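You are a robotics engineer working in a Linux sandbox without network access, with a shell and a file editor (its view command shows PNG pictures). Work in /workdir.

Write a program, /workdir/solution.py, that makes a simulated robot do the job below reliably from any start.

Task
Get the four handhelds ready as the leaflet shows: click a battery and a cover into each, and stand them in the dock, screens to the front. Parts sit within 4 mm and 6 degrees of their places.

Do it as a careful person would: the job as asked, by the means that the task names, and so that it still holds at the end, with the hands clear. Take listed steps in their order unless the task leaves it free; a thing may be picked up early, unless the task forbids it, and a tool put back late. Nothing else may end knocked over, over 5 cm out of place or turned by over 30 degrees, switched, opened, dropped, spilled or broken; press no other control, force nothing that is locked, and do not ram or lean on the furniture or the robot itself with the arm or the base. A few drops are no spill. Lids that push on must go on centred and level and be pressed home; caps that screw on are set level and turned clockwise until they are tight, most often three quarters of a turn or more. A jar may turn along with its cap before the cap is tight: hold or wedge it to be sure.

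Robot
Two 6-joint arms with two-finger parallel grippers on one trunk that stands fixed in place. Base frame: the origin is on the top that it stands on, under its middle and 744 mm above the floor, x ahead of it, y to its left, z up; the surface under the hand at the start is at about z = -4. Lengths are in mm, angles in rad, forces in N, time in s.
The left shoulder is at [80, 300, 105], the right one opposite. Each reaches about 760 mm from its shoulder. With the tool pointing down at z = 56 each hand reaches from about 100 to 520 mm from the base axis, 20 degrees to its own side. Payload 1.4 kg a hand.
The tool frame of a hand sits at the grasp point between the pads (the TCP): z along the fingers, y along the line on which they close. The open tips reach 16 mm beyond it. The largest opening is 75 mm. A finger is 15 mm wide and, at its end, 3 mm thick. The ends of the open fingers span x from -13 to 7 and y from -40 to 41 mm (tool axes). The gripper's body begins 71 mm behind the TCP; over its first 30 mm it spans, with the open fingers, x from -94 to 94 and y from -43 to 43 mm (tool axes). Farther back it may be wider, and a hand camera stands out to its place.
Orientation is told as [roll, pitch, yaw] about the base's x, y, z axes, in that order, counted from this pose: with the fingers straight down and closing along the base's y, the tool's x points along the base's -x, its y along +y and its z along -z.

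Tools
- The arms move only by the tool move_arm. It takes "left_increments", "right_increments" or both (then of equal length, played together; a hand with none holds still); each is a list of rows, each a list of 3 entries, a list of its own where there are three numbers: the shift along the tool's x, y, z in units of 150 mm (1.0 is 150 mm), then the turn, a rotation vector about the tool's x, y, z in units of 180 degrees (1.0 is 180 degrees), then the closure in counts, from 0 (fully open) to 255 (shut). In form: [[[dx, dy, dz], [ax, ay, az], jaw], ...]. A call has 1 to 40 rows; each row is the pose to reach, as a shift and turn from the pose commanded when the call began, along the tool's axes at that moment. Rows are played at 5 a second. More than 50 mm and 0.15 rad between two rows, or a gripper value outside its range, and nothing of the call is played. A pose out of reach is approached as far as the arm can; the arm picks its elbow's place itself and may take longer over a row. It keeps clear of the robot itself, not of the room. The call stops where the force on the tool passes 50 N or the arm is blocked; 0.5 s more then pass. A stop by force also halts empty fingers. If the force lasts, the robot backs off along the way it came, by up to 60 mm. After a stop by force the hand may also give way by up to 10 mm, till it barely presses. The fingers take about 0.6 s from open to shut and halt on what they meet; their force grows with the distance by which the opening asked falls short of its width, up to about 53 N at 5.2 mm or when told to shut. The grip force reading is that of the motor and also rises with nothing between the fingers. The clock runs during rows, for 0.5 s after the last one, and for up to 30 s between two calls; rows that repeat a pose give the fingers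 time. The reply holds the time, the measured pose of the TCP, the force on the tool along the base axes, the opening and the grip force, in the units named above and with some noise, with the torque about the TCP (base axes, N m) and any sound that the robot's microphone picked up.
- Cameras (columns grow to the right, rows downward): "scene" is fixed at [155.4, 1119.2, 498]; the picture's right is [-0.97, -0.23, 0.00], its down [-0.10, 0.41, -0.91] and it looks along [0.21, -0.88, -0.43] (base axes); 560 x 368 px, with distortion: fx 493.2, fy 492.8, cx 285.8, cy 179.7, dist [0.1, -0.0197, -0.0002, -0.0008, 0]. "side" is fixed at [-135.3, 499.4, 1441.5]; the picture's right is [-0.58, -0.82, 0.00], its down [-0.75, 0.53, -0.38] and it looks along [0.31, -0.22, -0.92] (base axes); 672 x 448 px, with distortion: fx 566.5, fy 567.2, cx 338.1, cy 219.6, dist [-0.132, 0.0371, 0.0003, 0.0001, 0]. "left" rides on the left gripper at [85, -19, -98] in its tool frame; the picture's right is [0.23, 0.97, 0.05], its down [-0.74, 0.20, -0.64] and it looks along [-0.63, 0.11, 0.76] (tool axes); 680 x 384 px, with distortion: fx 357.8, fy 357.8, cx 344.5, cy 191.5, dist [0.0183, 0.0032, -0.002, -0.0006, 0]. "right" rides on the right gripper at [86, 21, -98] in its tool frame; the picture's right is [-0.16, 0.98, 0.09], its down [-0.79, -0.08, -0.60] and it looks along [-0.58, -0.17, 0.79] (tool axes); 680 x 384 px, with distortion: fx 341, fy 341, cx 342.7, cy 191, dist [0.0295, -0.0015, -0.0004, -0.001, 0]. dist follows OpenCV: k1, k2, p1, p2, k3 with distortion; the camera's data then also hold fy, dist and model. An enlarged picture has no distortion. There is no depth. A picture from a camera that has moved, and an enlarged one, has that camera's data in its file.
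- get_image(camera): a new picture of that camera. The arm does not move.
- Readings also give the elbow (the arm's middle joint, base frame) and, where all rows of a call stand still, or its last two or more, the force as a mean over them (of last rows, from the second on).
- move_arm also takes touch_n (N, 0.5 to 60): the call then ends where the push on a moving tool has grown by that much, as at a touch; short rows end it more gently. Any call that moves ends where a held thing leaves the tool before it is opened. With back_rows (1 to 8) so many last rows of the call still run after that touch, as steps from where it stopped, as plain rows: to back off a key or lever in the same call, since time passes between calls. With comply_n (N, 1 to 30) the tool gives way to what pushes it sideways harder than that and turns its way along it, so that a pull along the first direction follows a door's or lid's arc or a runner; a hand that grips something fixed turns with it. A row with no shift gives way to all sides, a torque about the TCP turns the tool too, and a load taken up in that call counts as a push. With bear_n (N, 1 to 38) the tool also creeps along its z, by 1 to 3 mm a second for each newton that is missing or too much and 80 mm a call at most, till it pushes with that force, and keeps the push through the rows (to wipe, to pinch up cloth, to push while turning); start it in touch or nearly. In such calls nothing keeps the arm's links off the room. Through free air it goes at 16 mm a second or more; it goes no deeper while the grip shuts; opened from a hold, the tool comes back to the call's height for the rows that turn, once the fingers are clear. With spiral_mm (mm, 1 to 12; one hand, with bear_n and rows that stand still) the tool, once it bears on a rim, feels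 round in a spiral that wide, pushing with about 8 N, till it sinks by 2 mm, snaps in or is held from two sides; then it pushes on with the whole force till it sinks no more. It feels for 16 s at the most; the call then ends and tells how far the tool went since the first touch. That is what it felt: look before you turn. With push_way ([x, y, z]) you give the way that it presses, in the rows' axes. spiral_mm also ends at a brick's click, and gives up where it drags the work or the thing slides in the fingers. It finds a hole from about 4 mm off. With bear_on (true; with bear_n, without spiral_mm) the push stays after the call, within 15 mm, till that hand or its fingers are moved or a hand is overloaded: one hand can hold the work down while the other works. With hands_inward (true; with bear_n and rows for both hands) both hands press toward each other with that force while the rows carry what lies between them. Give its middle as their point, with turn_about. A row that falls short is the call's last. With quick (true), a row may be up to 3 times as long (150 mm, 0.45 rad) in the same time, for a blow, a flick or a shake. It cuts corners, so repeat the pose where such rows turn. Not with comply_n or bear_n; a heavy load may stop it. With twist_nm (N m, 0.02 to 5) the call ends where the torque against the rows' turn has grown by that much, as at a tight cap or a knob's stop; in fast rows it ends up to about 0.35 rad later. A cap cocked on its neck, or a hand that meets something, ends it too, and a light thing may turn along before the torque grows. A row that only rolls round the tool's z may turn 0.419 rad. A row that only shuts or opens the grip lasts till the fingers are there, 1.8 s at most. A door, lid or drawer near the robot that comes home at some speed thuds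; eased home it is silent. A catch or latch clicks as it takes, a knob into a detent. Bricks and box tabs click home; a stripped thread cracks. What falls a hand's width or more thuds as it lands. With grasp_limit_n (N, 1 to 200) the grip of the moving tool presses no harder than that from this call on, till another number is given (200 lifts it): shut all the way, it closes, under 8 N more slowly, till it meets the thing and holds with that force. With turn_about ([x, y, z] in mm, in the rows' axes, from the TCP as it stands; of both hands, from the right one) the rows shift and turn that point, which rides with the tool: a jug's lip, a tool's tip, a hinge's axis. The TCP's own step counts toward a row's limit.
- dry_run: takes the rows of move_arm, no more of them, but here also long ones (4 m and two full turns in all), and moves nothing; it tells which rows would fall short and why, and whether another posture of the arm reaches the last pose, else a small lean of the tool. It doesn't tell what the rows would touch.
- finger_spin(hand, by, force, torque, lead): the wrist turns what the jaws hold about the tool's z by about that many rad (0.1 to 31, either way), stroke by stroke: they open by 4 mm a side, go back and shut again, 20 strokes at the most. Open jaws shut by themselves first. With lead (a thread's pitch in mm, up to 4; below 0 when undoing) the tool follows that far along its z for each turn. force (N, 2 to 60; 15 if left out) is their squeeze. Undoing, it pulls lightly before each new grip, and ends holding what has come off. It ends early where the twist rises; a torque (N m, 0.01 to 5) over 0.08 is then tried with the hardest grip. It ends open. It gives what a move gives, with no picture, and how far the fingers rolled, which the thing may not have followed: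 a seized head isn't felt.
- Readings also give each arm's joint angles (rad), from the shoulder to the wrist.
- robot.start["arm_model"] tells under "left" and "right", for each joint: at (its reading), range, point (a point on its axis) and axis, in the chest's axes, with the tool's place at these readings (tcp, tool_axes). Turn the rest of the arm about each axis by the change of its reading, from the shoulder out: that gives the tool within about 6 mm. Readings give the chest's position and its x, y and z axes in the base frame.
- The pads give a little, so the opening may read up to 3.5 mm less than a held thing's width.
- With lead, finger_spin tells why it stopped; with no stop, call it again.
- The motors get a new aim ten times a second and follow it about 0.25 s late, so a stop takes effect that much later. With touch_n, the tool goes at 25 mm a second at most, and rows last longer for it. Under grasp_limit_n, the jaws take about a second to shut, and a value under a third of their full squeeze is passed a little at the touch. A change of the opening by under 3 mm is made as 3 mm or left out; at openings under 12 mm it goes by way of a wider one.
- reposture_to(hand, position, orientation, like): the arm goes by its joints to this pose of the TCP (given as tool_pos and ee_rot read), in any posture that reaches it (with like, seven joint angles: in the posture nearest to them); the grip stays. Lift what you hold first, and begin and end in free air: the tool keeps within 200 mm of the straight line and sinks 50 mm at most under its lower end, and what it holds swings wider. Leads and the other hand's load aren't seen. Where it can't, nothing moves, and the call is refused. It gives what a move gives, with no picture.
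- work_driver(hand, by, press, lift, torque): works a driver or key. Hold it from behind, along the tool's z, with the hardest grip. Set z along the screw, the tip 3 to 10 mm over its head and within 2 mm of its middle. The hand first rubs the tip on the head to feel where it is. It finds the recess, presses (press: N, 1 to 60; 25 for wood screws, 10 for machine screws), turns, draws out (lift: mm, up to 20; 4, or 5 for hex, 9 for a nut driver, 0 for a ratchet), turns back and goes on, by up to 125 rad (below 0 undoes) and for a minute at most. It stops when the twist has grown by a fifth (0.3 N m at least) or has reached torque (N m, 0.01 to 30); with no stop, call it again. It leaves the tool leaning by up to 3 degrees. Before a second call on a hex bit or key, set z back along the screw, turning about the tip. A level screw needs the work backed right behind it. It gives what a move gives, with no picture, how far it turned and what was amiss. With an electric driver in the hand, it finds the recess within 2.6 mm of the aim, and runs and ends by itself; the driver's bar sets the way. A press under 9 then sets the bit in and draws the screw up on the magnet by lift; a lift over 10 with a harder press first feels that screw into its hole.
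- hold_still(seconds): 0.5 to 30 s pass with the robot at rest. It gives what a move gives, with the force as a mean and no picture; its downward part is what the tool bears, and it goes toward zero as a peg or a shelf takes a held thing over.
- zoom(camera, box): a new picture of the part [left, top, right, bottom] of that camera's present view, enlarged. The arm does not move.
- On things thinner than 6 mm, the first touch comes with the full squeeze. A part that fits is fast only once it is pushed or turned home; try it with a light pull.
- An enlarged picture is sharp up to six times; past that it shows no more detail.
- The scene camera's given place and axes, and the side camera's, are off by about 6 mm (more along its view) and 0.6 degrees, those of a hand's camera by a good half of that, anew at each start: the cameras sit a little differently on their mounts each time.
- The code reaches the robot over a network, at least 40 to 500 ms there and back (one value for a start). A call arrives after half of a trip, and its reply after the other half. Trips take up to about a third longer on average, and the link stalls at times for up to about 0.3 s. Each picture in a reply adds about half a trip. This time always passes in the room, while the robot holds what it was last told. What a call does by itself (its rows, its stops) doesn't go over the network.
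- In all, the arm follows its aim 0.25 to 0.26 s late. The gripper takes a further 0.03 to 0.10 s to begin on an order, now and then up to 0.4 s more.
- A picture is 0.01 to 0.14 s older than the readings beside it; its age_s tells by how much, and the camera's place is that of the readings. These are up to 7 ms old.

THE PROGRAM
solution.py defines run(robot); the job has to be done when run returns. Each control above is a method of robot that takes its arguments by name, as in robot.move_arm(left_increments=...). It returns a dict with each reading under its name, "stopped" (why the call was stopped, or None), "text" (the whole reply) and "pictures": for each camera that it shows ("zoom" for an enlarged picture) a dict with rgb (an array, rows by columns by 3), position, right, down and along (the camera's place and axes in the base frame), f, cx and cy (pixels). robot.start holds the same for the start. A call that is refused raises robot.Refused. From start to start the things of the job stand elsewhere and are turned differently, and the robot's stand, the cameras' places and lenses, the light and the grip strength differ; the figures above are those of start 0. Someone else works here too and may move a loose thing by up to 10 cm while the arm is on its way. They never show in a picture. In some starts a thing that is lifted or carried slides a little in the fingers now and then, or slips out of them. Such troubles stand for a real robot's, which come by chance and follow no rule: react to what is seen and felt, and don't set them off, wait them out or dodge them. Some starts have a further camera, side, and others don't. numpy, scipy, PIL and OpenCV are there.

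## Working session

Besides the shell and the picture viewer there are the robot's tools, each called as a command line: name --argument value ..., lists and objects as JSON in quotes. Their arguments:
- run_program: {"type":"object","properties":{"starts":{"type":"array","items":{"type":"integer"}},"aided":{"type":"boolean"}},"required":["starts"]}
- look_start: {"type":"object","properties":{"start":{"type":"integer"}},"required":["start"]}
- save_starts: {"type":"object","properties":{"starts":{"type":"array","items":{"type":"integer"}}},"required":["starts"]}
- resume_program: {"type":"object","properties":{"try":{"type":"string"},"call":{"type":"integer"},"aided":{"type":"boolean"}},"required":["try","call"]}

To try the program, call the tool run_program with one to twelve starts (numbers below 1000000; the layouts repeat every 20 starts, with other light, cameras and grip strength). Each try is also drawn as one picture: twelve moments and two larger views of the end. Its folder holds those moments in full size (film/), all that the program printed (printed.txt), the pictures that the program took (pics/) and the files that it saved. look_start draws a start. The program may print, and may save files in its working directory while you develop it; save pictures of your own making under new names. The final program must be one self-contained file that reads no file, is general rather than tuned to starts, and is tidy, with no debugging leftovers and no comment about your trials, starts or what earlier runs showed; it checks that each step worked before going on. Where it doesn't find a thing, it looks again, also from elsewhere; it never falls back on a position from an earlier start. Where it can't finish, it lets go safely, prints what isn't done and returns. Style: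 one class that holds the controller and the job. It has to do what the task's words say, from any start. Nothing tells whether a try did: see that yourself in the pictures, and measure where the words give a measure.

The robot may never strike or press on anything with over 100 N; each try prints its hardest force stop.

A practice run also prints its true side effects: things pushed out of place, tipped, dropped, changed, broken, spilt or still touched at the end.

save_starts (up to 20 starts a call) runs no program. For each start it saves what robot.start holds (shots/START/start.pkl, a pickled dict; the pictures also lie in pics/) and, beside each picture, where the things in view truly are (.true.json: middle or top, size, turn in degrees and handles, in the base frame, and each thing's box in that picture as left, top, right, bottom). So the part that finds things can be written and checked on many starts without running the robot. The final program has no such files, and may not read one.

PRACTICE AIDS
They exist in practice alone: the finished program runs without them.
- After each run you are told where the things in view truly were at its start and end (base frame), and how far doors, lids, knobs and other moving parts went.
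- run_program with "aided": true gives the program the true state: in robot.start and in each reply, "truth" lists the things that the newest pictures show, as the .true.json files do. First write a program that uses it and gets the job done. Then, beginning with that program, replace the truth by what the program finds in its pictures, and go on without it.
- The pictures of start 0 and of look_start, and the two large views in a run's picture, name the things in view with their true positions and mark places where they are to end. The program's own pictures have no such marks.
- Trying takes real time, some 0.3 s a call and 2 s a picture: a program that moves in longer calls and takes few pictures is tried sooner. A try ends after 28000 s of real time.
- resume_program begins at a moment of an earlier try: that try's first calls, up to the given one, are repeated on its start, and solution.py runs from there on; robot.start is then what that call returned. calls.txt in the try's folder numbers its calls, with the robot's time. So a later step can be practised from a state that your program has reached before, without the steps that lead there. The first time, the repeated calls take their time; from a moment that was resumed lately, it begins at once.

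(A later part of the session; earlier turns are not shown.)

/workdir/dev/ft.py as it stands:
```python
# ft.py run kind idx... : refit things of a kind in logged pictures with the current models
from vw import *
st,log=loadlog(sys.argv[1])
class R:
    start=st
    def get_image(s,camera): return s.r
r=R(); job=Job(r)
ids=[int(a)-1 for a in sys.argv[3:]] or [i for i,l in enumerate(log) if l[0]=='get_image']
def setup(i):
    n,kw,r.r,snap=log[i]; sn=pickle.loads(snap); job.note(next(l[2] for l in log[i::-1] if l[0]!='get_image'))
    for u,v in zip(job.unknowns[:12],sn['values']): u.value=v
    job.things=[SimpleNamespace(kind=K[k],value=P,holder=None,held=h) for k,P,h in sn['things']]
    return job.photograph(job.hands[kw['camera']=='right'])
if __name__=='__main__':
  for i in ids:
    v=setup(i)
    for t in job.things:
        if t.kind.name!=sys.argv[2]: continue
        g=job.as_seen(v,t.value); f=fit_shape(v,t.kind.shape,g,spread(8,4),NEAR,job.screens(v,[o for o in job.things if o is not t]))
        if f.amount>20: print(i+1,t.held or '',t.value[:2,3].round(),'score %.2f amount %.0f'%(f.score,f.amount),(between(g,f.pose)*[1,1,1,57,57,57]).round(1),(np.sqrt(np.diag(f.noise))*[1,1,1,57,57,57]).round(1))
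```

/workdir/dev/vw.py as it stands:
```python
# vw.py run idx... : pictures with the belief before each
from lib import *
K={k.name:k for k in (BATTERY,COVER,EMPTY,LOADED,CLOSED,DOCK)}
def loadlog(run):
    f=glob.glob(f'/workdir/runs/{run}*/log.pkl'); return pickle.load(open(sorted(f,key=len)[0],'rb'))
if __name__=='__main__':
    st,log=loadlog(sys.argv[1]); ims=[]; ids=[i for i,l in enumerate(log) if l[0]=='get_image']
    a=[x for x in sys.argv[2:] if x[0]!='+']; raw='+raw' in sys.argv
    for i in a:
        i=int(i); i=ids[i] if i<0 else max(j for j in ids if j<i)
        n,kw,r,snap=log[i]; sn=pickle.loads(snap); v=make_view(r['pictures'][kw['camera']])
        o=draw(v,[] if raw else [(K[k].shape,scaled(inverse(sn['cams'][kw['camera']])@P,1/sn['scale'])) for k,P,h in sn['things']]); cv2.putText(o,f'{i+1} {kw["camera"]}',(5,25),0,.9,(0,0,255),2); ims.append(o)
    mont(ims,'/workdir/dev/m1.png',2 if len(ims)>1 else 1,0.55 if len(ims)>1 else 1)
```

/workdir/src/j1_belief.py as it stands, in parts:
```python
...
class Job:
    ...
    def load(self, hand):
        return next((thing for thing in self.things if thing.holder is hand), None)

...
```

run_program --starts '[15,6,13,1]' --aided true

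```text
start 15: the program ran to its end; ended at 474 s after 337 calls; force stops 0; side effects: none; picture: runs/017_start15/film.png
truly, at the start (base frame, mm): charging dock middle [452.0, 75.0, 28.0], turned -72.0 degrees; handheld middle [231.0, 179.0, 13.0], turned 99.0 degrees; handheld middle [233.0, 106.0, 13.0], turned 90.0 degrees; handheld middle [242.0, -3.0, 13.0], turned 99.0 degrees; handheld middle [244.0, -82.0, 13.0], turned 93.0 degrees; battery middle [213.0, 417.0, 9.0], turned 2.0 degrees; battery cover middle [264.0, -225.0, 8.0], turned 83.0 degrees; battery middle [188.0, 344.0, 9.0], turned 78.0 degrees; battery cover middle [249.0, -313.0, 8.0], turned 75.0 degrees; battery middle [285.0, 410.0, 9.0], turned -110.0 degrees; battery cover middle [346.0, -215.0, 8.0], turned -37.0 degrees; battery middle [276.0, 350.0, 9.0], turned -94.0 degrees; battery cover middle [355.0, -295.0, 8.0], turned -78.0 degrees; cover tray middle [298.0, -260.0, 4.0], turned -90.0 degrees; leaflet middle [459.0, 498.0, 126.0], turned -80.0 degrees; battery tray middle [246.0, 379.0, 4.0], turned -93.0 degrees
truly, at the end (base frame, mm): charging dock middle [452.0, 75.0, 28.0], turned -72.0 degrees; handheld middle [231.0, 180.0, 13.0], turned 99.0 degrees; handheld middle [233.0, 106.0, 13.0], turned 90.0 degrees; handheld middle [243.0, -4.0, 13.0], turned 100.0 degrees; handheld middle [243.0, -82.0, 13.0], turned 93.0 degrees; battery middle [243.0, -82.0, 24.0], turned 92.0 degrees; battery cover middle [264.0, -225.0, 8.0], turned 83.0 degrees; battery middle [188.0, 344.0, 9.0], turned 78.0 degrees; battery cover middle [249.0, -313.0, 8.0], turned 75.0 degrees; battery middle [243.0, -4.0, 24.0], turned 100.0 degrees; battery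 cover middle [346.0, -215.0, 8.0], turned -37.0 degrees; battery middle [231.0, 180.0, 24.0], turned 98.0 degrees; battery cover middle [355.0, -295.0, 8.0], turned -78.0 degrees; battery tray middle [246.0, 379.0, 4.0], turned -93.0 degrees; cover tray middle [298.0, -260.0, 4.0], turned -90.0 degrees; teal t-shirt middle [330.0, -503.0, 39.0], its own corners (two of the hem, then the upper outer ends) [[315.0, -470.0, 5.0], [303.0, -495.0, 5.0], [354.0, -574.0, 4.0], [254.0, -410.0, 4.0]], the middle of its top edge [354.0, -447.0, 6.0], 19% lying open
.5 left hand out of reach, approached as far as the arm can: row 1 (row 1: the arm would meet the robot's body; short by 10.0 mm and 0.0 rad)
   #322 l F [ 0.5 -0.2  0.3] z 71.7 op 61.5 left hand out of reach, approached as far as the arm can: row 1 (row 1: the arm would meet the robot's body; short by 11.0 mm and 0.0 rad)
   #323 l F [ 1.7 -0.2  1.2] z 71.7 op 61.5 left hand out of reach, approached as far as the arm can: row 1 (row 1: the arm would meet the robot's body; short by 12.0 mm and 0.0 rad)
   #324 l F [1.3 1.1 0.4] z 71.7 op 61.5 left hand out of reach, approached as far as the arm can: row 1 (row 1: the arm would meet the robot's body; short by 12.0 mm and 0.0 rad)
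Setback: the fingers missed a battery.
#326 t458 PICK L batt[192, 337, 12] g(180,0,y0)
   #328 l F [ 3.2 -0.8  2.3] z 70.9 op 62.9 left hand out of reach, approached as far as the arm can: row 1 (row 1: the arm would meet the robot's body; short by 9.0 mm and 0.0 rad)
   #329 l F [ 2.7 -0.8  4.1] z 70.9 op 62.9 left hand out of reach, approached as far as the arm can: row 1 (row 1: the arm would meet the robot's body; short by 10.0 mm and 0.0 rad)
   #330 l F [ 2.  -1.1  3.2] z 70.9 op 62.9 left hand out of reach, approached as far as the arm can: row 1 (row 1: the arm would meet the robot's body; short by 10.0 mm and 0.0 rad)
   #332 l F [2.9 0.  3.3] z 71.3 op 62.9 left hand out of reach, approached as far as the arm can: row 1 (row 1: the arm would meet the robot's body; short by 12.0 mm and 0.0 rad)
   #333 l F [ 3.5 -1.1  1.9] z 71.3 op 62.9 left hand out of reach, approached as far as the arm can: row 1 (row 1: the arm would meet the robot's body; short by 11.0 mm and 0.0 rad)
   #334 l F [ 2.5 -0.9  3. ] z 71.3 op 62.9 left hand out of reach, approached as far as the arm can: row 1 (row 1: the arm would meet the robot's body; short by 11.0 mm and 0.0 rad)
Setback: the fingers missed a battery.
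Not done: 1 of the handhelds have no battery; 4 of the handhelds have no cover; 4 of the handhelds aren't in the dock.
    battery [191.4 337.4  11.8] 77.8 0.3
    cover [ 347.9 -222.6    9.6] 142.4 0.1
    cover [ 250.3 -320.3    9.8] 75.1 0.0
    cover [ 265.7 -232.1    9.5] 82.6 0.1
    cover [ 356.3 -302.9    9.7] 102.1 0.0
    dock [451.9  66.9   1.8] -72.9 0.9
    handheld with battery [245.1 -88.5  14.9] 92.3 0.4
    handheld with battery [234.  173.5  15. ] 98.5 0.7
    handheld with battery [245.  -10.3  14.8] 99.3 0.4
    handheld without battery [235.7  99.   14.8] 89.7 0.4

start 6: the program ran to its end; ended at 6751 s after 1653 calls; force stops 0; side effects: none; picture: runs/017_start6/film.png
truly, at the start (base frame, mm): charging dock middle [410.0, 54.0, 29.0], turned -77.0 degrees; handheld middle [213.0, 201.0, 13.0], turned 90.0 degrees; handheld middle [213.0, 116.0, 13.0], turned 90.0 degrees; handheld middle [213.0, 31.0, 13.0], turned 90.0 degrees; handheld middle [213.0, -54.0, 13.0], turned -87.0 degrees; battery middle [199.0, 418.0, 9.0], turned 98.0 degrees; battery cover middle [214.0, -184.0, 8.0], turned -75.0 degrees; battery middle [193.0, 351.0, 9.0], turned -169.0 degrees; battery cover middle [218.0, -258.0, 8.0], turned 101.0 degrees; battery middle [285.0, 417.0, 9.0], turned 3.0 degrees; battery cover middle [315.0, -175.0, 8.0], turned 91.0 degrees; battery middle [288.0, 336.0, 9.0], turned 107.0 degrees; battery cover middle [322.0, -248.0, 8.0], turned -93.0 degrees; cover tray middle [267.0, -219.0, 3.0], turned -87.0 degrees; folded orange t-shirt middle [544.0, -464.0, 58.0], turned -90.0 degrees; folded orange t-shirt middle [545.0, -469.0, 37.0], turned -88.0 degrees
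truly, at the end (base frame, mm): charging dock middle [410.0, 54.0, 29.0], turned -77.0 degrees; handheld middle [213.0, 201.0, 13.0], turned 90.0 degrees; handheld middle [213.0, 116.0, 13.0], turned 90.0 degrees; handheld middle [213.0, 31.0, 13.0], turned 90.0 degrees; handheld middle [213.0, -54.0, 13.0], turned -87.0 degrees; battery middle [199.0, 418.0, 9.0], turned 98.0 degrees; battery cover middle [214.0, -184.0, 8.0], turned -75.0 degrees; battery middle [193.0, 351.0, 9.0], turned -169.0 degrees; battery cover middle [218.0, -258.0, 8.0], turned 101.0 degrees; battery middle [285.0, 417.0, 9.0], turned 3.0 degrees; battery cover middle [315.0, -175.0, 8.0], turned 91.0 degrees; battery middle [288.0, 336.0, 9.0], turned 107.0 degrees; battery cover middle [322.0, -248.0, 8.0], turned -93.0 degrees; battery tray middle [245.0, 375.0, 3.0], turned -94.0 degrees; teal t-shirt middle [263.0, -486.0, 38.0], its own corners (two of the hem, then the upper outer ends) [[250.0, -452.0, 4.0], [237.0, -476.0, 4.0], [281.0, -559.0, 3.0], [195.0, -388.0, 3.0]], the middle of its top edge [291.0, -432.0, 5.0], 19% lying open; returns basket middle [258.0, -481.0, 20.0], turned -90.0 degrees
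attery and a cover can't be found.
#574 t2319 SEARCH
   #596 l F [ 0.2 12.   0.5] z 180.0 op 74.6
Setback: a battery and a cover can't be found.
#640 t2601 SEARCH
   #683 discover cove[381, 198, 35] lean 0 score 0.89
Setback: a battery can't be found.
#706 t2877 SEARCH
Setback: a battery can't be found.
#772 t3161 SEARCH
   #809 missed cove[381, 198, 38]
Setback: a battery and a cover can't be found.
#838 t3440 SEARCH
Setback: a battery and a cover can't be found.
#906 t3691 SEARCH
   #951 discover cove[382, 198, 37] lean 0 score 0.91
Setback: a battery can't be found.
#974 t3966 SEARCH
Setback: a battery can't be found.
#1042 t4248 SEARCH
   #1087 discover cove[382, 199, 36] lean 0 score 0.88
   #1104 discover cove[336, -166, -2] lean 0 score 0.93
Setback: a battery can't be found.
#1110 t4529 SEARCH
Setback: a battery can't be found.
#1178 t4818 SEARCH
   #1193 discover emptH[215, 112, 22] lean 0 score 0.92
   #1205 discover dock[410, 50, 2] lean 5 score 0.69
Setback: a battery can't be found.
#1246 t5107 SEARCH
Setback: a battery can't be found.
#1314 t5389 SEARCH
   #1359 discover cove[392, 202, 24] lean 0 score 0.86
   #1359 discover cove[374, 195, 48] lean 0 score 0.88
Setback: a battery can't be found.
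#1382 t5663 SEARCH
Setback: a battery can't be found.
#1448 t5920 SEARCH
   #1493 discover cove[392, 201, 25] lean 0 score 0.90
Setback: a battery can't be found.
#1516 t6202 SEARCH
   #1528 discover cove[357, 186, 16] lean 0 score 0.86
Setback: a battery can't be found.
#1584 t6479 SEARCH
Setback: a battery can't be found.
Not done: 4 of the handhelds have no battery; 4 of the handhelds have no cover; 4 of the handhelds aren't in the dock.
    battery [291.8 330.2  18.2] 106.6 0.5
    battery [289.5 411.2  18.1] 3.0 1.0
    battery [196.8 345.7  18. ] -169.0 0.4
    battery [204.  412.3  18. ] 97.3 1.0
    cover [ 315.6 -181.3   17.5] 90.9 3.1
    cover [ 218.1 -263.7   16.2] 100.9 0.1
    cover [267.5 -87.1   7.5] 84.8 10.3
    cover [ 214.8 -189.5   16.1] 104.6 0.1
    cover [ 322.9 -254.6   16.3] 86.9 0.7
    cover [ 336.5 -171.8   10.7] 3.1 0.3
    cover [392.8 201.8  23.4] 102.6 0.1
    cover [357.5 186.2  16.2] 12.6 0.0
    dock [412.1  47.2   6.9] -77.3 0.2
    handheld without battery [192.2 193.    4.6] 89.7 0.0
    handheld without battery [214.7  26.   21.5] 89.4 0.4
    handheld without battery [214.  -58.6  21.4] -87.4 0.6
    handheld without battery [216.2 195.8  21.8] 89.3 0.1
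    handheld without battery [215.5 110.8  21.5] 89.4 0.5

start 13: the program ran to its end; ended at 709 s after 484 calls; force stops 0; side effects: none; picture: runs/017_start13/film.png
truly, at the start (base frame, mm): charging dock middle [424.0, 186.0, 26.0], turned -82.0 degrees; handheld middle [240.0, 294.0, 10.0], turned 98.0 degrees; handheld middle [252.0, 213.0, 10.0], turned 96.0 degrees; handheld middle [269.0, 133.0, 10.0], turned -82.0 degrees; handheld middle [274.0, 53.0, 10.0], turned 108.0 degrees; battery middle [188.0, 480.0, 6.0], turned -90.0 degrees; battery cover middle [260.0, -95.0, 5.0], turned 1.0 degrees; battery middle [210.0, 406.0, 6.0], turned -118.0 degrees; battery cover middle [276.0, -177.0, 5.0], turned 107.0 degrees; battery middle [256.0, 521.0, 6.0], turned 166.0 degrees; battery cover middle [351.0, -90.0, 5.0], turned -73.0 degrees; battery middle [283.0, 454.0, 6.0], turned -33.0 degrees; battery cover middle [354.0, -175.0, 5.0], turned 180.0 degrees; teal t-shirt middle [335.0, -401.0, 35.0], its own corners (two of the hem, then the upper outer ends) [[319.0, -368.0, 1.0], [308.0, -393.0, 1.0], [361.0, -471.0, 0.0], [256.0, -310.0, 0.0]], the middle of its top edge [357.0, -343.0, 2.0], 19% lying open; returns basket middle [329.0, -396.0, 17.0], turned -83.0 degrees; folded orange t-shirt middle [612.0, -348.0, 55.0], turned -83.0 degrees
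truly, at the end (base frame, mm): charging dock middle [423.0, 186.0, 26.0], turned -82.0 degrees; handheld middle [453.0, 64.0, 94.0], turned 98.0 degrees; handheld middle [417.0, 311.0, 94.0], turned 98.0 degrees; handheld middle [427.0, 228.0, 94.0], turned 98.0 degrees; handheld middle [441.0, 146.0, 94.0], turned 98.0 degrees; battery middle [438.0, 229.0, 92.0], turned 98.0 degrees; battery cover middle [433.0, 313.0, 91.0], turned 98.0 degrees; battery middle [452.0, 147.0, 92.0], turned 99.0 degrees; battery cover middle [457.0, 148.0, 91.0], turned 98.0 degrees; battery middle [428.0, 312.0, 92.0], turned 98.0 degrees; battery cover middle [468.0, 66.0, 90.0], turned 98.0 degrees; battery middle [463.0, 65.0, 92.0], turned 98.0 degrees; battery cover middle [443.0, 230.0, 91.0], turned -82.0 degrees; teal t-shirt middle [335.0, -401.0, 35.0], its own corners (two of the hem, then the upper outer ends) [[319.0, -368.0, 1.0], [308.0, -393.0, 1.0], [361.0, -471.0, 0.0], [256.0, -310.0, 0.0]], the middle of its top edge [357.0, -343.0, 2.0], 19% lying open; battery tray middle [231.0, 466.0, 0.0], turned -67.0 degrees; returns basket middle [329.0, -396.0, 17.0], turned -83.0 degrees
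0
   misfit [0.52 4.71 0.27]
   misfit [0.32 0.86 0.32]
#169 t273 PRESS cove[269, 47, 29] battH[269, 47, 12] 
   #175 l F [ 1.4 -1.3  9.2] z 49.9 op 14.0 heard: snap
   misfit [ 0.19 -0.37  0.17]
#178 t288 PICK L cove[254, -101, 7] g(-90,10,y5)
#185 t298 INSERT cove[254, -101, 52] battH[246, 208, 12]  0
   #187 slid [-0.5 -0.8  2.5 -2.5  1.7 -1.1]
   #190 slid [ 0.5 -0.  -1.8  2.5 -1.4  0.9]
   misfit [1.53 5.98 0.2 ]
   misfit [0.67 0.4  1.09]
#198 t311 PRESS cove[247, 208, 28] battH[246, 208, 12] 
   #203 l F [ 0.4 -2.5 14.7] z 49.7 op 13.8 heard: snap
   misfit [ 0.58 -0.85  1.03]
#206 t321 PICK L cove[345, -96, 7] g(90,0,y-5)
   #214 l F [-4.8  7.5 -1.4] z 68.7 op 46.5
#214 t332 INSERT cove[345, -97, 54] battH[234, 288, 12]  1
   misfit [0.22 4.9  0.22]
   misfit [0.05 0.74 0.47]
#224 t345 PRESS cove[234, 288, 29] battH[234, 288, 12] 
   #230 l F [-0.5 -2.3 15.8] z 49.9 op 13.8 heard: snap
   misfit [ 0.65 -0.83  0.61]
#233 t356 PICK R cove[349, -181, 7] g(90,20,y-5)
#242 t372 INSERT cove[349, -181, 55] battH[265, 128, 13]  0
   #244 slid [ 0.5  0.9 -1.  -1.8 -1.  -1. ]
   #247 slid [-0.4  0.   1.1  1.8  0.9  1. ]
   misfit [1.4  5.73 0.21]
   misfit [0.34 0.98 0.53]
#261 t389 PRESS cove[259, 127, 28] battH[259, 127, 11] 
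   #267 l F [ 4.1 -0.3 12.4] z 49.3 op 14.0 heard: snap
   misfit [ 0.13 -0.14  0.32]
#270 t404 PICK R coveH[263, 46, 11] g(-90,0,y5)
#279 t418 HAND_OVER coveH[264, 46, 54] [377, -52, 260, 20] g(90,-35,y36)
#294 t441 STAND coveH[378, -55, 243] 1
#313 t463 PICK L coveH[241, 207, 11] g(-90,0,y5)
#322 t477 HAND_OVER coveH[242, 205, 57] [289, 160, 142, -170] g(90,-35,y36)
#337 t499 STAND coveH[287, 159, 129] 3
   #338 r F [-5.3 -6.3 -6.5] z 196.6 op 52.8
#352 t517 PICK L coveH[447, 55, 95] g(90,-35,y36)
#361 t532 STAND coveH[444, 57, 142] 0
#377 t553 PICK L coveH[423, 221, 95] g(90,-35,y36)
#385 t567 STAND coveH[419, 222, 139] 2
#400 t582 PICK L coveH[233, 287, 11] g(-90,0,y5)
#409 t596 HAND_OVER coveH[235, 286, 58] [275, 43, 280, 135] g(90,-35,y36)
#424 t620 STAND coveH[276, 48, 257] 3
#439 t639 PICK R coveH[260, 126, 12] g(90,15,y-5)
#451 t654 HAND_OVER coveH[261, 125, 60] [283, -83, 186, -4] g(90,-35,y36)
#465 t679 STAND coveH[279, -83, 170] 1
All four handhelds stand in the dock.
    dock [413.4 176.8  -2. ] -82.1 0.2
    handheld with cover [443.5  55.   96.2] 98.3 103.1
    handheld with cover [432.2 137.6  96.1] 97.9 102.9
    handheld with cover [418.7 220.1  96.3] 97.2 100.7
    handheld with cover [409.  303.5  96.2] 97.1 102.8

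start 1: the program ran to its end; ended at 1210 s after 572 calls; force stops 0; side effects: none; picture: runs/017_start1/film.png
truly, at the start (base frame, mm): charging dock middle [481.0, 155.0, 23.0], turned -96.0 degrees; handheld middle [284.0, 241.0, 9.0], turned 92.0 degrees; handheld middle [278.0, 175.0, 9.0], turned 93.0 degrees; handheld middle [281.0, 94.0, 9.0], turned 93.0 degrees; handheld middle [285.0, 12.0, 9.0], turned -73.0 degrees; battery middle [222.0, 457.0, 5.0], turned 24.0 degrees; battery cover middle [254.0, -124.0, 3.0], turned 72.0 degrees; battery middle [254.0, 386.0, 5.0], turned 70.0 degrees; battery cover middle [266.0, -205.0, 3.0], turned -179.0 degrees; battery middle [306.0, 473.0, 5.0], turned -79.0 degrees; battery cover middle [347.0, -134.0, 3.0], turned 0.0 degrees; battery middle [322.0, 416.0, 5.0], turned 115.0 degrees; battery cover middle [347.0, -207.0, 3.0], turned 91.0 degrees; teal t-shirt middle [305.0, -428.0, 34.0], its own corners (two of the hem, then the upper outer ends) [[292.0, -394.0, 0.0], [278.0, -418.0, 0.0], [324.0, -501.0, -1.0], [235.0, -331.0, -1.0]], the middle of its top edge [332.0, -374.0, 2.0], 19% lying open; returns basket middle [299.0, -423.0, 18.0], turned -89.0 degrees; cover tray middle [292.0, -168.0, -1.0], turned -90.0 degrees
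truly, at the end (base frame, mm): charging dock middle [481.0, 155.0, 23.0], turned -96.0 degrees; handheld middle [496.0, 193.0, 87.0], turned 84.0 degrees; handheld middle [480.0, 37.0, 87.0], turned 84.0 degrees; handheld middle [503.0, 271.0, 87.0], turned 84.0 degrees; handheld middle [488.0, 114.0, 87.0], turned 84.0 degrees; battery middle [505.0, 192.0, 85.0], turned 84.0 degrees; battery cover middle [495.0, 36.0, 84.0], turned 84.0 degrees; battery middle [513.0, 270.0, 85.0], turned 84.0 degrees; battery cover middle [518.0, 269.0, 84.0], turned 84.0 degrees; battery middle [498.0, 113.0, 85.0], turned 84.0 degrees; battery cover middle [510.0, 191.0, 84.0], turned 84.0 degrees; battery middle [490.0, 36.0, 85.0], turned 84.0 degrees; battery cover middle [503.0, 113.0, 84.0], turned -96.0 degrees; teal t-shirt middle [305.0, -428.0, 34.0], its own corners (two of the hem, then the upper outer ends) [[292.0, -394.0, 0.0], [278.0, -418.0, 0.0], [324.0, -501.0, -1.0], [235.0, -331.0, -1.0]], the middle of its top edge [332.0, -374.0, 2.0], 19% lying open; battery tray middle [272.0, 431.0, 0.0], turned -73.0 degrees; returns basket middle [299.0, -423.0, 18.0], turned -89.0 degrees
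41 SEARCH
   #361 discover coveH[277, 245, 12] lean 0 score 1.00
   misfit [0.71 1.66 0.03]
#361 t851 PRESS cove[270, 178, 28] battH[271, 177, 11] 
   #366 l F [ 2.  -3.1 13.8] z 48.6 op 13.0
   #367 l F [-0.2 -3.3 22.2] z 47.6 op 13.0
   #368 l F [-1.4 -3.7 28.1] z 45.4 op 13.0
   #369 l F [-2.2 -5.2 29. ] z 44.0 op 13.1
   #370 l F [-1.4 -5.4 36.2] z 43.5 op 13.1
   #371 l F [-1.1 -7.  43. ] z 42.8 op 13.1
   #374 discover coveH[271, 178, 13] lean 0 score 1.00
Setback: a handheld with battery is no longer at its place.
   misfit [ 10.85 -20.22   0.12]
   misfit [0. 0. 0.]
#375 t879 PRESS cove[271, 178, 28] battH[271, 178, 13] 
   #377 missed battH[277, 244, 13]
   #377 discover coveH[277, 244, 13] lean 0 score 0.88
   #380 l F [ 2.2 -0.4 15.6] z 48.5 op 15.7
   #381 l F [ 1.4 -0.1 23.8] z 47.3 op 15.7
   #382 l F [ 3.1  0.1 28.8] z 44.6 op 15.7
   #383 l F [ 3.3  0.1 31.9] z 43.7 op 15.7
   #384 l F [ 3.9  0.1 37.5] z 43.2 op 15.7
   #385 l F [ 4.7 -0.3 44.8] z 42.7 op 15.7
   misfit [ 0.3 -0.   0.2]
   misfit [0. 0. 0.]
#388 t899 PRESS cove[277, 244, 28] battH[277, 244, 13] 
   #393 l F [-0.3  2.3 16.3] z 49.4 op 13.1
   #394 l F [ 0.   4.4 22.6] z 46.3 op 13.1 heard: snap
   misfit [ 0.43 -0.37  0.29]
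#397 t913 PICK R coveH[278, 11, 12] g(90,0,y-5)
#406 t929 HAND_OVER coveH[277, 13, 58] [274, 33, 147, 3] g(90,-35,y48)
   #408 slid [ 0.1 -0.2 -4.   2.8 -0.  -0.2]
#420 t957 STAND coveH[273, 36, 135] 2
#436 t980 PICK L coveH[275, 243, 12] g(-90,0,y5)
#445 t996 LAY_DOWN coveH[276, 243, 57] [130, 60, 9, 30]
#452 t1007 PICK L coveH[268, 178, 12] g(-90,0,y5)
#459 t1018 HAND_OVER coveH[269, 177, 58] [296, 125, 202, 173] g(90,-35,y36)
#473 t1042 STAND coveH[295, 125, 193] 3
   #488 r F [ 1.   0.6 -1.8] z 134.7 op 63.5 right hand out of reach, approached as far as the arm can: row 2 (row 2: the arm would meet the other arm; short by 10.0 mm and 0.0 rad)
#490 t1066 PICK R coveH[266, 95, 12] g(-90,0,y5)
#498 t1081 HAND_OVER coveH[268, 97, 60] [303, -110, 150, 6] g(90,-35,y36)
#513 t1107 STAND coveH[302, -112, 141] 0
#529 t1130 PICK R coveH[123, 62, 7] g(90,0,y-5)
#538 t1148 HAND_OVER coveH[124, 63, 51] [245, 40, 145, 6] g(90,-35,y48)
#554 t1176 STAND coveH[243, 38, 139] 1
All four handhelds stand in the dock.
    dock [466.4 155.7  -2.5] -95.3 0.1
    handheld with cover [489.4 272.6  90.1] 83.8 102.9
    handheld with cover [474.4 114.9  90. ] 84.7 102.7
    handheld with cover [467.1  37.4  90.3] 84.9 102.9
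    handheld with cover [482.  194.1  90.1] 83.5 102.8
```

```bash
cd /workdir && du -sh runs/017* && grep -v "out of reach" runs/017_start15/printed.txt | head -40 | cut -c1-150; grep -m3 "out of reach" runs/017_start15/printed.txt; echo; head -30 runs/017_start6/printed.txt | cut -c1-150
```

```text
218M	runs/017_start1
187M	runs/017_start13
100M	runs/017_start15
756M	runs/017_start6
#36 t108 PICK L batt[282, 344, 13] g(180,0,y0)
   #39 missed cove[484, 464, 11]
#45 t128 INSERT batt[283, 345, 59] emptH[238, 175, 16]  0
   misfit [0.33 4.98 0.39]
   misfit [0.31 5.45 0.54]
#54 t141 PRESS batt[238, 177, 32] emptH[238, 177, 16] 
   #59 l F [ 2.8 -0.2 10. ] z 52.3 op 13.9
   #60 l F [ 3.5 -1.3 12.7] z 49.2 op 13.9 heard: snap
   misfit [0.63 1.12 0.56]
#63 t152 PICK L batt[219, 413, 13] g(90,0,y-5)
#70 t162 INSERT batt[219, 413, 61] emptH[248, -85, 16]  0
   misfit [0.17 6.59 0.18]
   misfit [0.64 8.23 0.3 ]
#80 t178 PRESS batt[247, -84, 35] emptH[246, -85, 16] 
   #89 r F [ 1.6  0.7 11.3] z 48.3 op 13.9 heard: snap
   misfit [0.3  0.5  0.27]
#92 t197 PICK L batt[290, 406, 12] g(90,0,y-5)
#100 t209 INSERT batt[290, 407, 58] emptH[246, -6, 16]  0
   misfit [1.03 5.58 0.31]
   misfit [1.02 8.78 0.37]
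#110 t222 PRESS batt[247, -6, 35] emptH[246, -7, 16] 
   #117 l F [ 4.1 -2.2 13.3] z 50.6 op 14.3
   #118 l F [ 2.2 -0.7 11.2] z 47.6 op 14.3 heard: snap
   misfit [0.49 0.91 0.45]
#121 t238 PICK L batt[193, 340, 12] g(180,0,y0)
Setback: the fingers missed a battery.
#132 t252 PICK L batt[193, 340, 12] g(180,0,y0)
Setback: the fingers missed a battery.
#142 t262 PICK L batt[192, 339, 12] g(180,0,y0)
Setback: the fingers missed a battery.
#153 t274 PICK L batt[192, 339, 12] g(180,0,y0)
Setback: the fingers missed a battery.
#164 t286 PICK L batt[192, 339, 12] g(180,0,y0)
Setback: the fingers missed a battery.
#174 t296 PICK L batt[191, 339, 12] g(180,0,y0)
Setback: the fingers missed a battery.
#184 t306 PICK L batt[192, 339, 12] g(180,0,y0)
Setback: the fingers missed a battery.
#195 t318 PICK L batt[192, 339, 12] g(180,0,y0)
Setback: the left arm was stopped: stopped in row 2 (left hand): the arm was blocked (arm near the robot's body); the commanded pose is now the measur
   #124 l F [ 2.  -0.3  1.5] z 72.4 op 62.2 left hand out of reach, approached as far as the arm can: row 1 (row 1: the arm would meet the robot's body; short by 8.0 mm and 0.0 rad)
   #125 l F [0.4 0.1 1.9] z 72.4 op 62.2 left hand out of reach, approached as far as the arm can: row 1 (row 1: the arm would meet the robot's body; short by 11.0 mm and 0.0 rad)
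   #126 l F [1.2 0.1 1.1] z 72.4 op 62.2 left hand out of reach, approached as far as the arm can: row 1 (row 1: the arm would meet the robot's body; short by 10.0 mm and 0.0 rad)

#36 t114 SEARCH
   #51 discover cove[370, 197, 41] lean 0 score 0.93
   #74 discover cove[257, -86, 7] lean 14 score 0.90
   #74 discover cove[344, -106, 45] lean 39 score 0.96
Setback: a battery can't be found.
#74 t240 SEARCH
   #83 missed cove[369, 197, 41]
   #102 missed cove[339, -110, 49]
   #106 discover cove[320, -254, 37] lean 0 score 0.89
   #110 missed cove[321, -255, 37]
Setback: a battery can't be found.
#112 t371 SEARCH
   #138 discover cove[326, -253, 49] lean 0 score 0.93
   #162 missed cove[328, -253, 49]
   #172 discover cove[323, -255, 37] lean 0 score 0.87
   #176 missed cove[323, -255, 37]
Setback: a battery can't be found.
#178 t655 SEARCH
Setback: a battery can't be found.
#244 t934 SEARCH
Setback: a battery can't be found.
#310 t1206 SEARCH
   #315 discover cove[208, -186, 35] lean 0 score 0.96
   #330 discover cove[210, -189, 16] lean 0 score 1.00
   #333 discover cove[210, -189, 16] lean 0 score 1.00
   #360 discover cove[211, -189, 16] lean 0 score 1.00
   #362 missed cove[210, -186, 31]
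   #362 discover cove[211, -189, 16] lean 0 score 1.00
Setback: a battery can't be found.
#376 t1483 SEARCH
```

View /workdir/runs/017_start13/film.png

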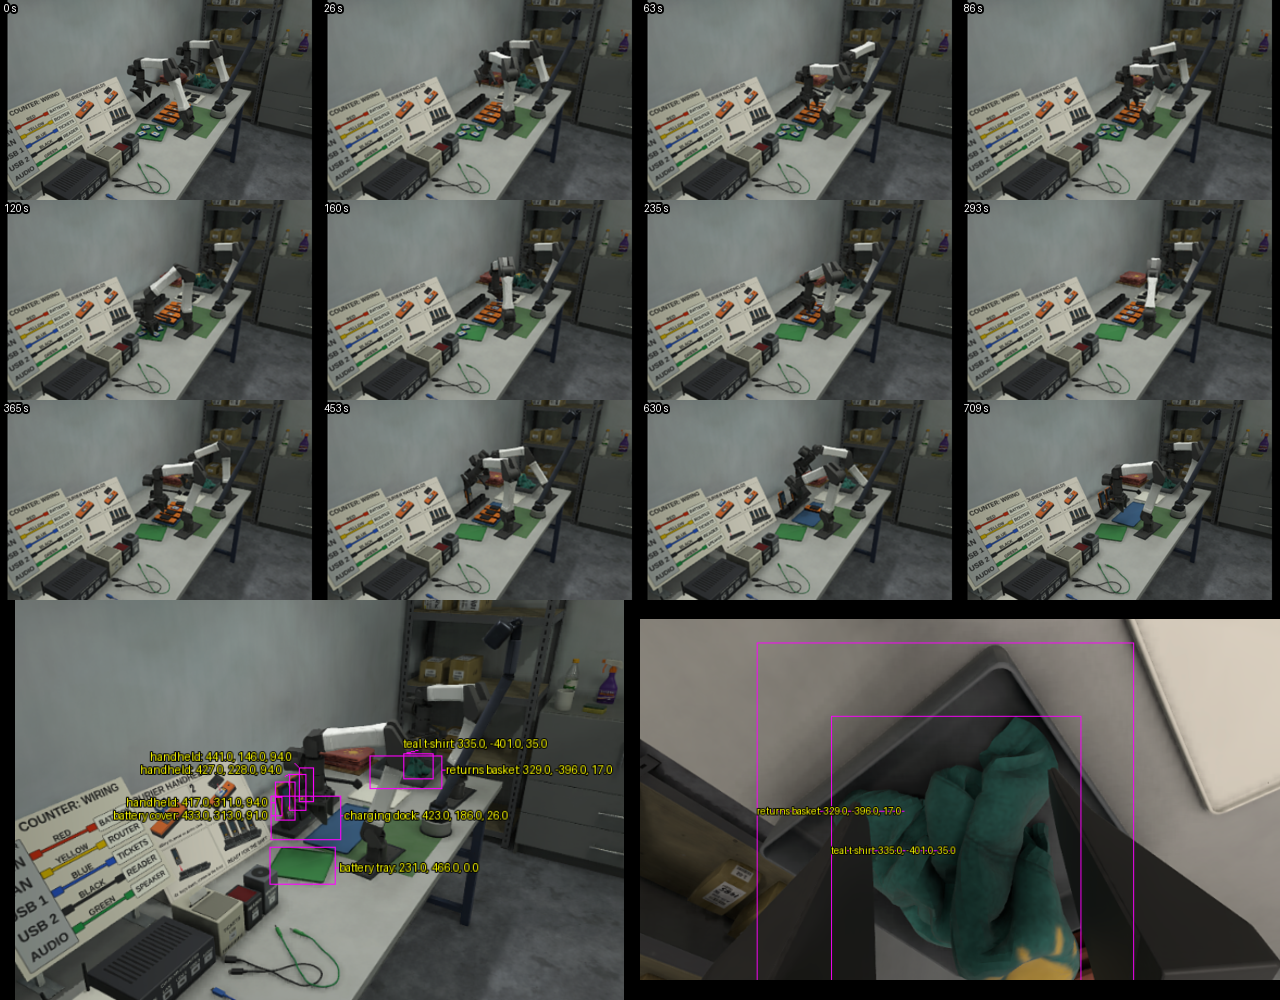

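```bash
cd /workdir/dev && export OMP_NUM_THREADS=1 OPENBLAS_NUM_THREADS=1 && mkdir -p /workdir/surveys && python - <<'EOF'
import pickle,glob,os
for d in sorted(glob.glob('/workdir/runs/0*')):
    f=d+'/log.pkl'
    if not os.path.exists(f): continue
    st,log=pickle.load(open(f,'rb'))
    ids=[i for i,l in enumerate(log) if l[0]=='get_image']
    print(os.path.basename(d),len(log),[l[1].get('camera','')[:1] or '.' for l in log[:38]].__repr__().replace("', '",''))
    if len(ids)>=18 and len(log[0])==4: pickle.dump((st,[l[:3] for l in log[:ids[17]+1]]),open('/workdir/surveys/'+os.path.basename(d)+'.pkl','wb'))
EOF
ls /workdir/surveys; grep -v "misfit\| F \[" /workdir/runs/017_start1/printed.txt | head -90 | cut -c1-130
```

```text
   #12 missed emptH[270, 186, -5]
   #28 missed cove[405, 224, 92]
   #36 missed emptH[273, 187, -4]
#36 t117 PICK L batt[246, 384, 9] g(-90,0,y5)
#44 t134 INSERT batt[246, 386, 54] emptH[273, 93, 12]  0
#54 t146 PRESS batt[272, 93, 30] emptH[273, 93, 13] 
#65 t160 PICK L batt[312, 415, 9] g(180,0,y0)
#73 t172 INSERT batt[313, 415, 56] emptH[268, 174, 13]  0
#84 t185 PRESS batt[268, 175, 30] emptH[269, 175, 13] 
#94 t198 PICK L batt[211, 456, 9] g(0,0,y0)
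#102 t212 INSERT batt[212, 455, 55] emptH[274, 241, 13]  0
#112 t223 PRESS batt[274, 241, 30] emptH[274, 241, 12] 
Setback: a handheld without battery is no longer at its place.
#122 t241 SEARCH
   #124 discover emptH[274, 241, 12] lean 0 score 1.00
   #166 discover cove[405, 225, 91] lean 1 score 0.90
Setback: a battery can't be found.
#189 t510 SEARCH
   #207 discover batt[277, 241, 25] lean 0 score 0.98
#207 t593 PRESS batt[277, 241, 25] emptH[277, 241, 13] 
   #210 missed cove[406, 225, 92]
   #220 discover emptH[278, 242, 13] lean 0 score 1.00
#220 t624 PICK L batt[299, 472, 10] g(90,10,y-5)
#227 t639 INSERT batt[300, 471, 56] emptH[279, 11, 13]  0
#238 t654 PRESS batt[280, 11, 30] emptH[281, 11, 13] 
#250 t669 PICK R cove[344, -208, 9] g(-90,0,y5)
#258 t684 INSERT cove[344, -208, 53] battH[281, 11, 12]  1
#267 t695 PRESS cove[284, 11, 28] battH[283, 11, 12] 
#277 t713 PICK L cove[253, -126, 7] g(-90,10,y5)
#288 t728 INSERT cove[253, -126, 56] battH[278, 174, 14]  0
   #290 slid [-0.1  0.1  3.3  0.3  0.6 -0.6]
#300 t742 PRESS cove[272, 177, 28] battH[272, 178, 12] 
#310 t755 PICK R cove[260, -205, 7] g(90,10,y-5)
#318 t770 INSERT cove[261, -204, 53] battH[274, 95, 12]  1
#328 t782 PRESS cove[275, 95, 28] battH[275, 95, 12] 
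#338 t800 PICK L cove[342, -133, 7] g(-90,20,y5)
#345 t812 INSERT cove[342, -132, 56] battH[278, 245, 12]  0
   #347 slid [-0.1 -2.   0.6 -0.4 -0.1 -0.3]
   #350 missed coveH[255, 173, 29]
#355 t827 SEARCH
   #357 discover coveH[271, 177, 12] lean 0 score 1.00
#357 t832 PRESS cove[278, 245, 28] battH[278, 245, 12] 
Setback: a cover is no longer at its place.
#359 t841 SEARCH
   #361 discover coveH[277, 245, 12] lean 0 score 1.00
#361 t851 PRESS cove[270, 178, 28] battH[271, 177, 11] 
   #374 discover coveH[271, 178, 13] lean 0 score 1.00
Setback: a handheld with battery is no longer at its place.
#375 t879 PRESS cove[271, 178, 28] battH[271, 178, 13] 
   #377 missed battH[277, 244, 13]
   #377 discover coveH[277, 244, 13] lean 0 score 0.88
#388 t899 PRESS cove[277, 244, 28] battH[277, 244, 13] 
#397 t913 PICK R coveH[278, 11, 12] g(90,0,y-5)
#406 t929 HAND_OVER coveH[277, 13, 58] [274, 33, 147, 3] g(90,-35,y48)
   #408 slid [ 0.1 -0.2 -4.   2.8 -0.  -0.2]
#420 t957 STAND coveH[273, 36, 135] 2
#436 t980 PICK L coveH[275, 243, 12] g(-90,0,y5)
#445 t996 LAY_DOWN coveH[276, 243, 57] [130, 60, 9, 30]
#452 t1007 PICK L coveH[268, 178, 12] g(-90,0,y5)
#459 t1018 HAND_OVER coveH[269, 177, 58] [296, 125, 202, 173] g(90,-35,y36)
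#473 t1042 STAND coveH[295, 125, 193] 3
#490 t1066 PICK R coveH[266, 95, 12] g(-90,0,y5)
#498 t1081 HAND_OVER coveH[268, 97, 60] [303, -110, 150, 6] g(90,-35,y36)
#513 t1107 STAND coveH[302, -112, 141] 0
#529 t1130 PICK R coveH[123, 62, 7] g(90,0,y-5)
#538 t1148 HAND_OVER coveH[124, 63, 51] [245, 40, 145, 6] g(90,-35,y48)
#554 t1176 STAND coveH[243, 38, 139] 1
All four handhelds stand in the dock.
    dock [466.4 155.7  -2.5] -95.3 0.1
    handheld with cover [489.4 272.6  90.1] 83.8 102.9
    handheld with cover [474.4 114.9  90. ] 84.7 102.7
    handheld with cover [467.1  37.4  90.3] 84.9 102.9
    handheld with cover [482.  194.1  90.1] 83.5 102.8Traceback (most recent call last):
  File "<stdin>", line 7, in <module>
AttributeError: 'str' object has no attribute 'get'
```

```bash
cd /workdir/dev && export OMP_NUM_THREADS=1 OPENBLAS_NUM_THREADS=1 && python vw.py 017_start6 4 6 20 22 24 36
```

```text
(no output)
```

View /workdir/dev/m1.png

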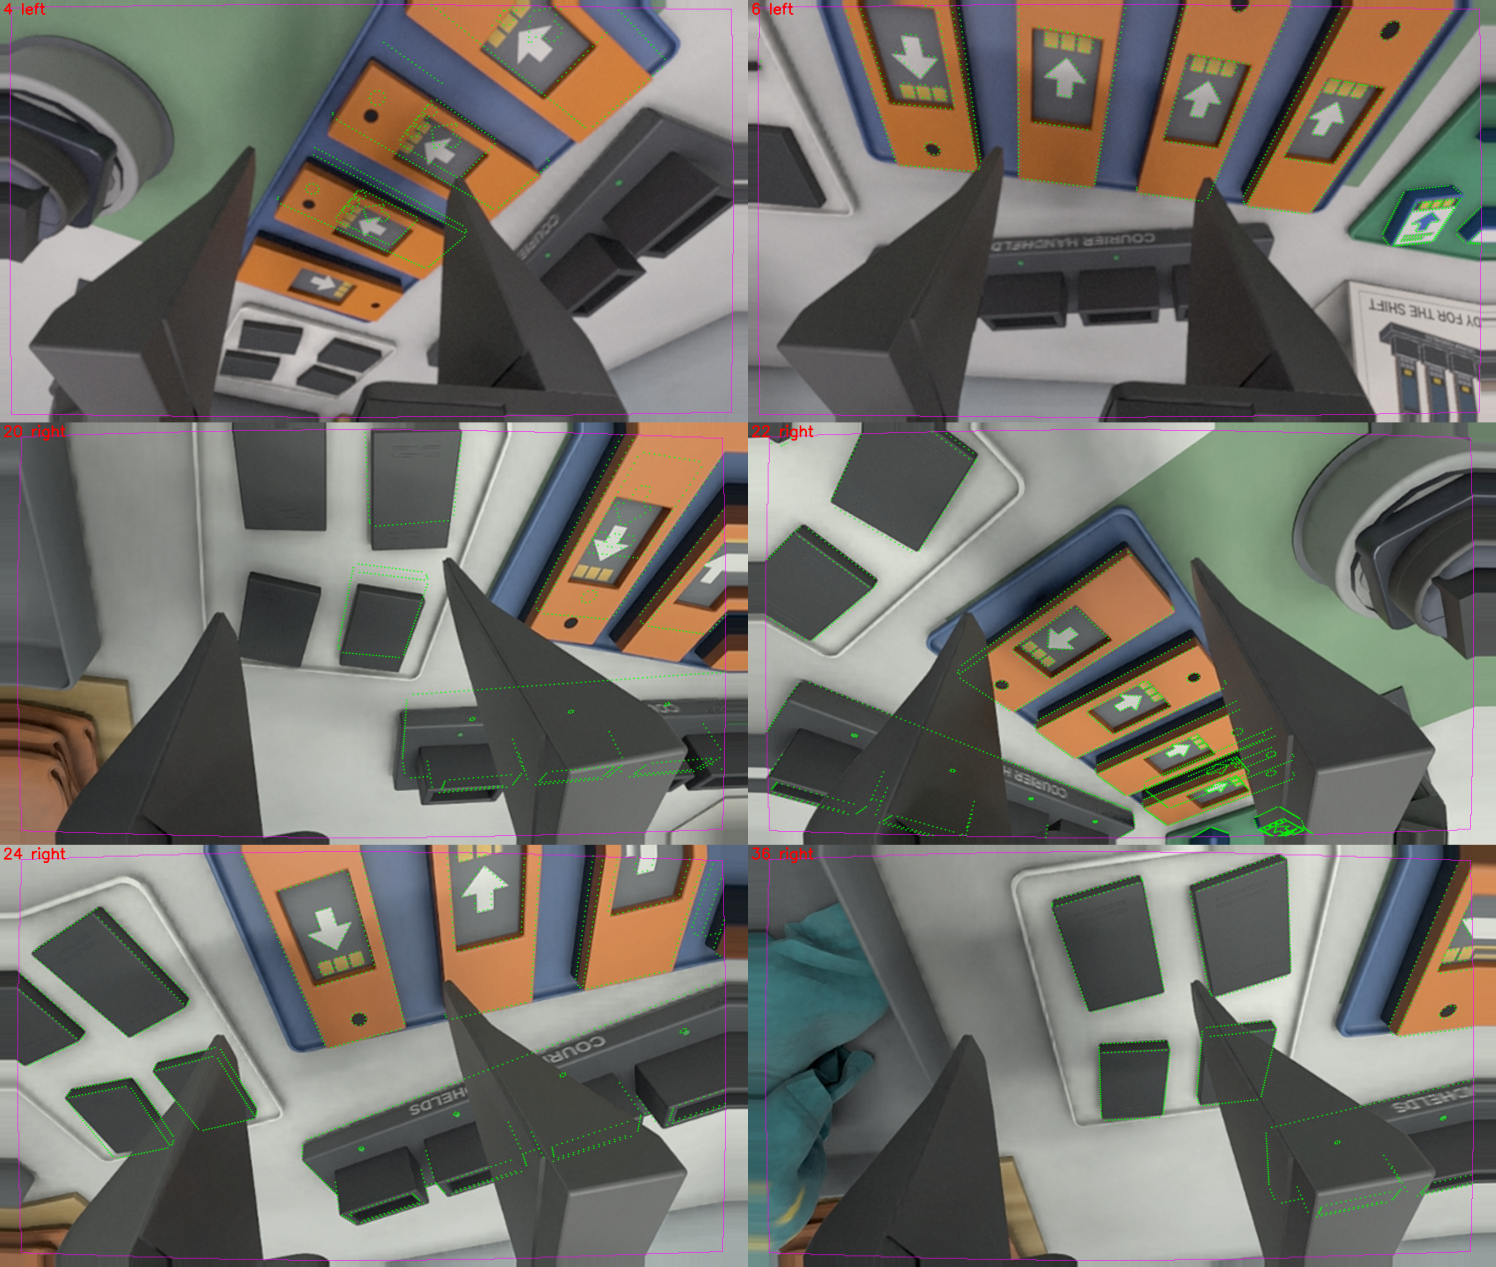

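```bash
cd /workdir/dev && export OMP_NUM_THREADS=1 OPENBLAS_NUM_THREADS=1 && python vw.py 017_start1 122 347 359 374 && python ft.py 017_start1 "handheld without battery" 122; python ft.py 017_start1 battery 122;  python ft.py 017_start1 "handheld with cover" 347; python ft.py 017_start1 cover 359 374; python ft.py 017_start1 "handheld with battery" 359 374
```

```text
122  [274. 241.] score 0.66 amount 100 [-0.3  0.2 -0.8  0.1 -6.4  0. ] [0.2 0.2 0.3 0.5 0.4 0.3]
122  [274.  12.] score 1.00 amount 85 [-0.2  0.4  0.  -0.2 -0.1 -0.2] [2.1 0.3 1.1 0.5 0.4 0.9]
122  [274. 241.] score 0.47 amount 157 [-3.5  0.9 -3.6  5.3 -2.2  0.5] [0.6 0.3 0.8 0.9 0.8 0.4]
347  [275.  95.] score 1.00 amount 34 [ 0.7 -0.8 -1.8 -0.3 -0.3 -0. ] [2.9 3.7 3.2 0.6 0.7 0.9]
347  [255. 173.] score 0.52 amount 73 [ 2.7  9.5  2.8  0.4  2.1 -2.3] [0.4 0.6 0.4 0.2 0.6 0.5]
359  [278. 245.] score 0.65 amount 71 [-0.2  1.3  4.6  5.4  7.7 -3. ] [0.3 0.3 0.6 0.9 0.7 0.4]
359  [271. 177.] score 0.67 amount 52 [ 1.9  0.6  2.1  0.6  1.4 -0. ] [4.5 1.5 4.7 1.1 1.8 0.8]
374  [270. 177.] score 1.00 amount 82 [ 2.4 -0.7 -0.4  0.3 -0.3  0.2] [0.2 0.1 0.3 0.6 0.3 0.3]
359  [278. 245.] score 1.00 amount 89 [ 0.6  0.1 -0.1  0.1  0.9  0.1] [0.1 0.1 0.2 0.3 0.4 0.2]
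359  [271. 177.] score 1.00 amount 49 [-0.5  0.3 -1.2 -0.3  1.3  0.4] [1.5 0.8 1.6 0.6 0.8 0.5]
374  [270. 177.] score 0.65 amount 96 [ 0.9 -0.6 -1.4  0.2 -6.3 -0. ] [0.2 0.2 0.3 0.5 0.4 0.3]
374  [277. 244.] score 0.66 amount 50 [ 0.8 -1.9 -1.9  1.7  0.3 -0.1] [1.3 2.6 6.1 2.1 1.8 0.5]
```

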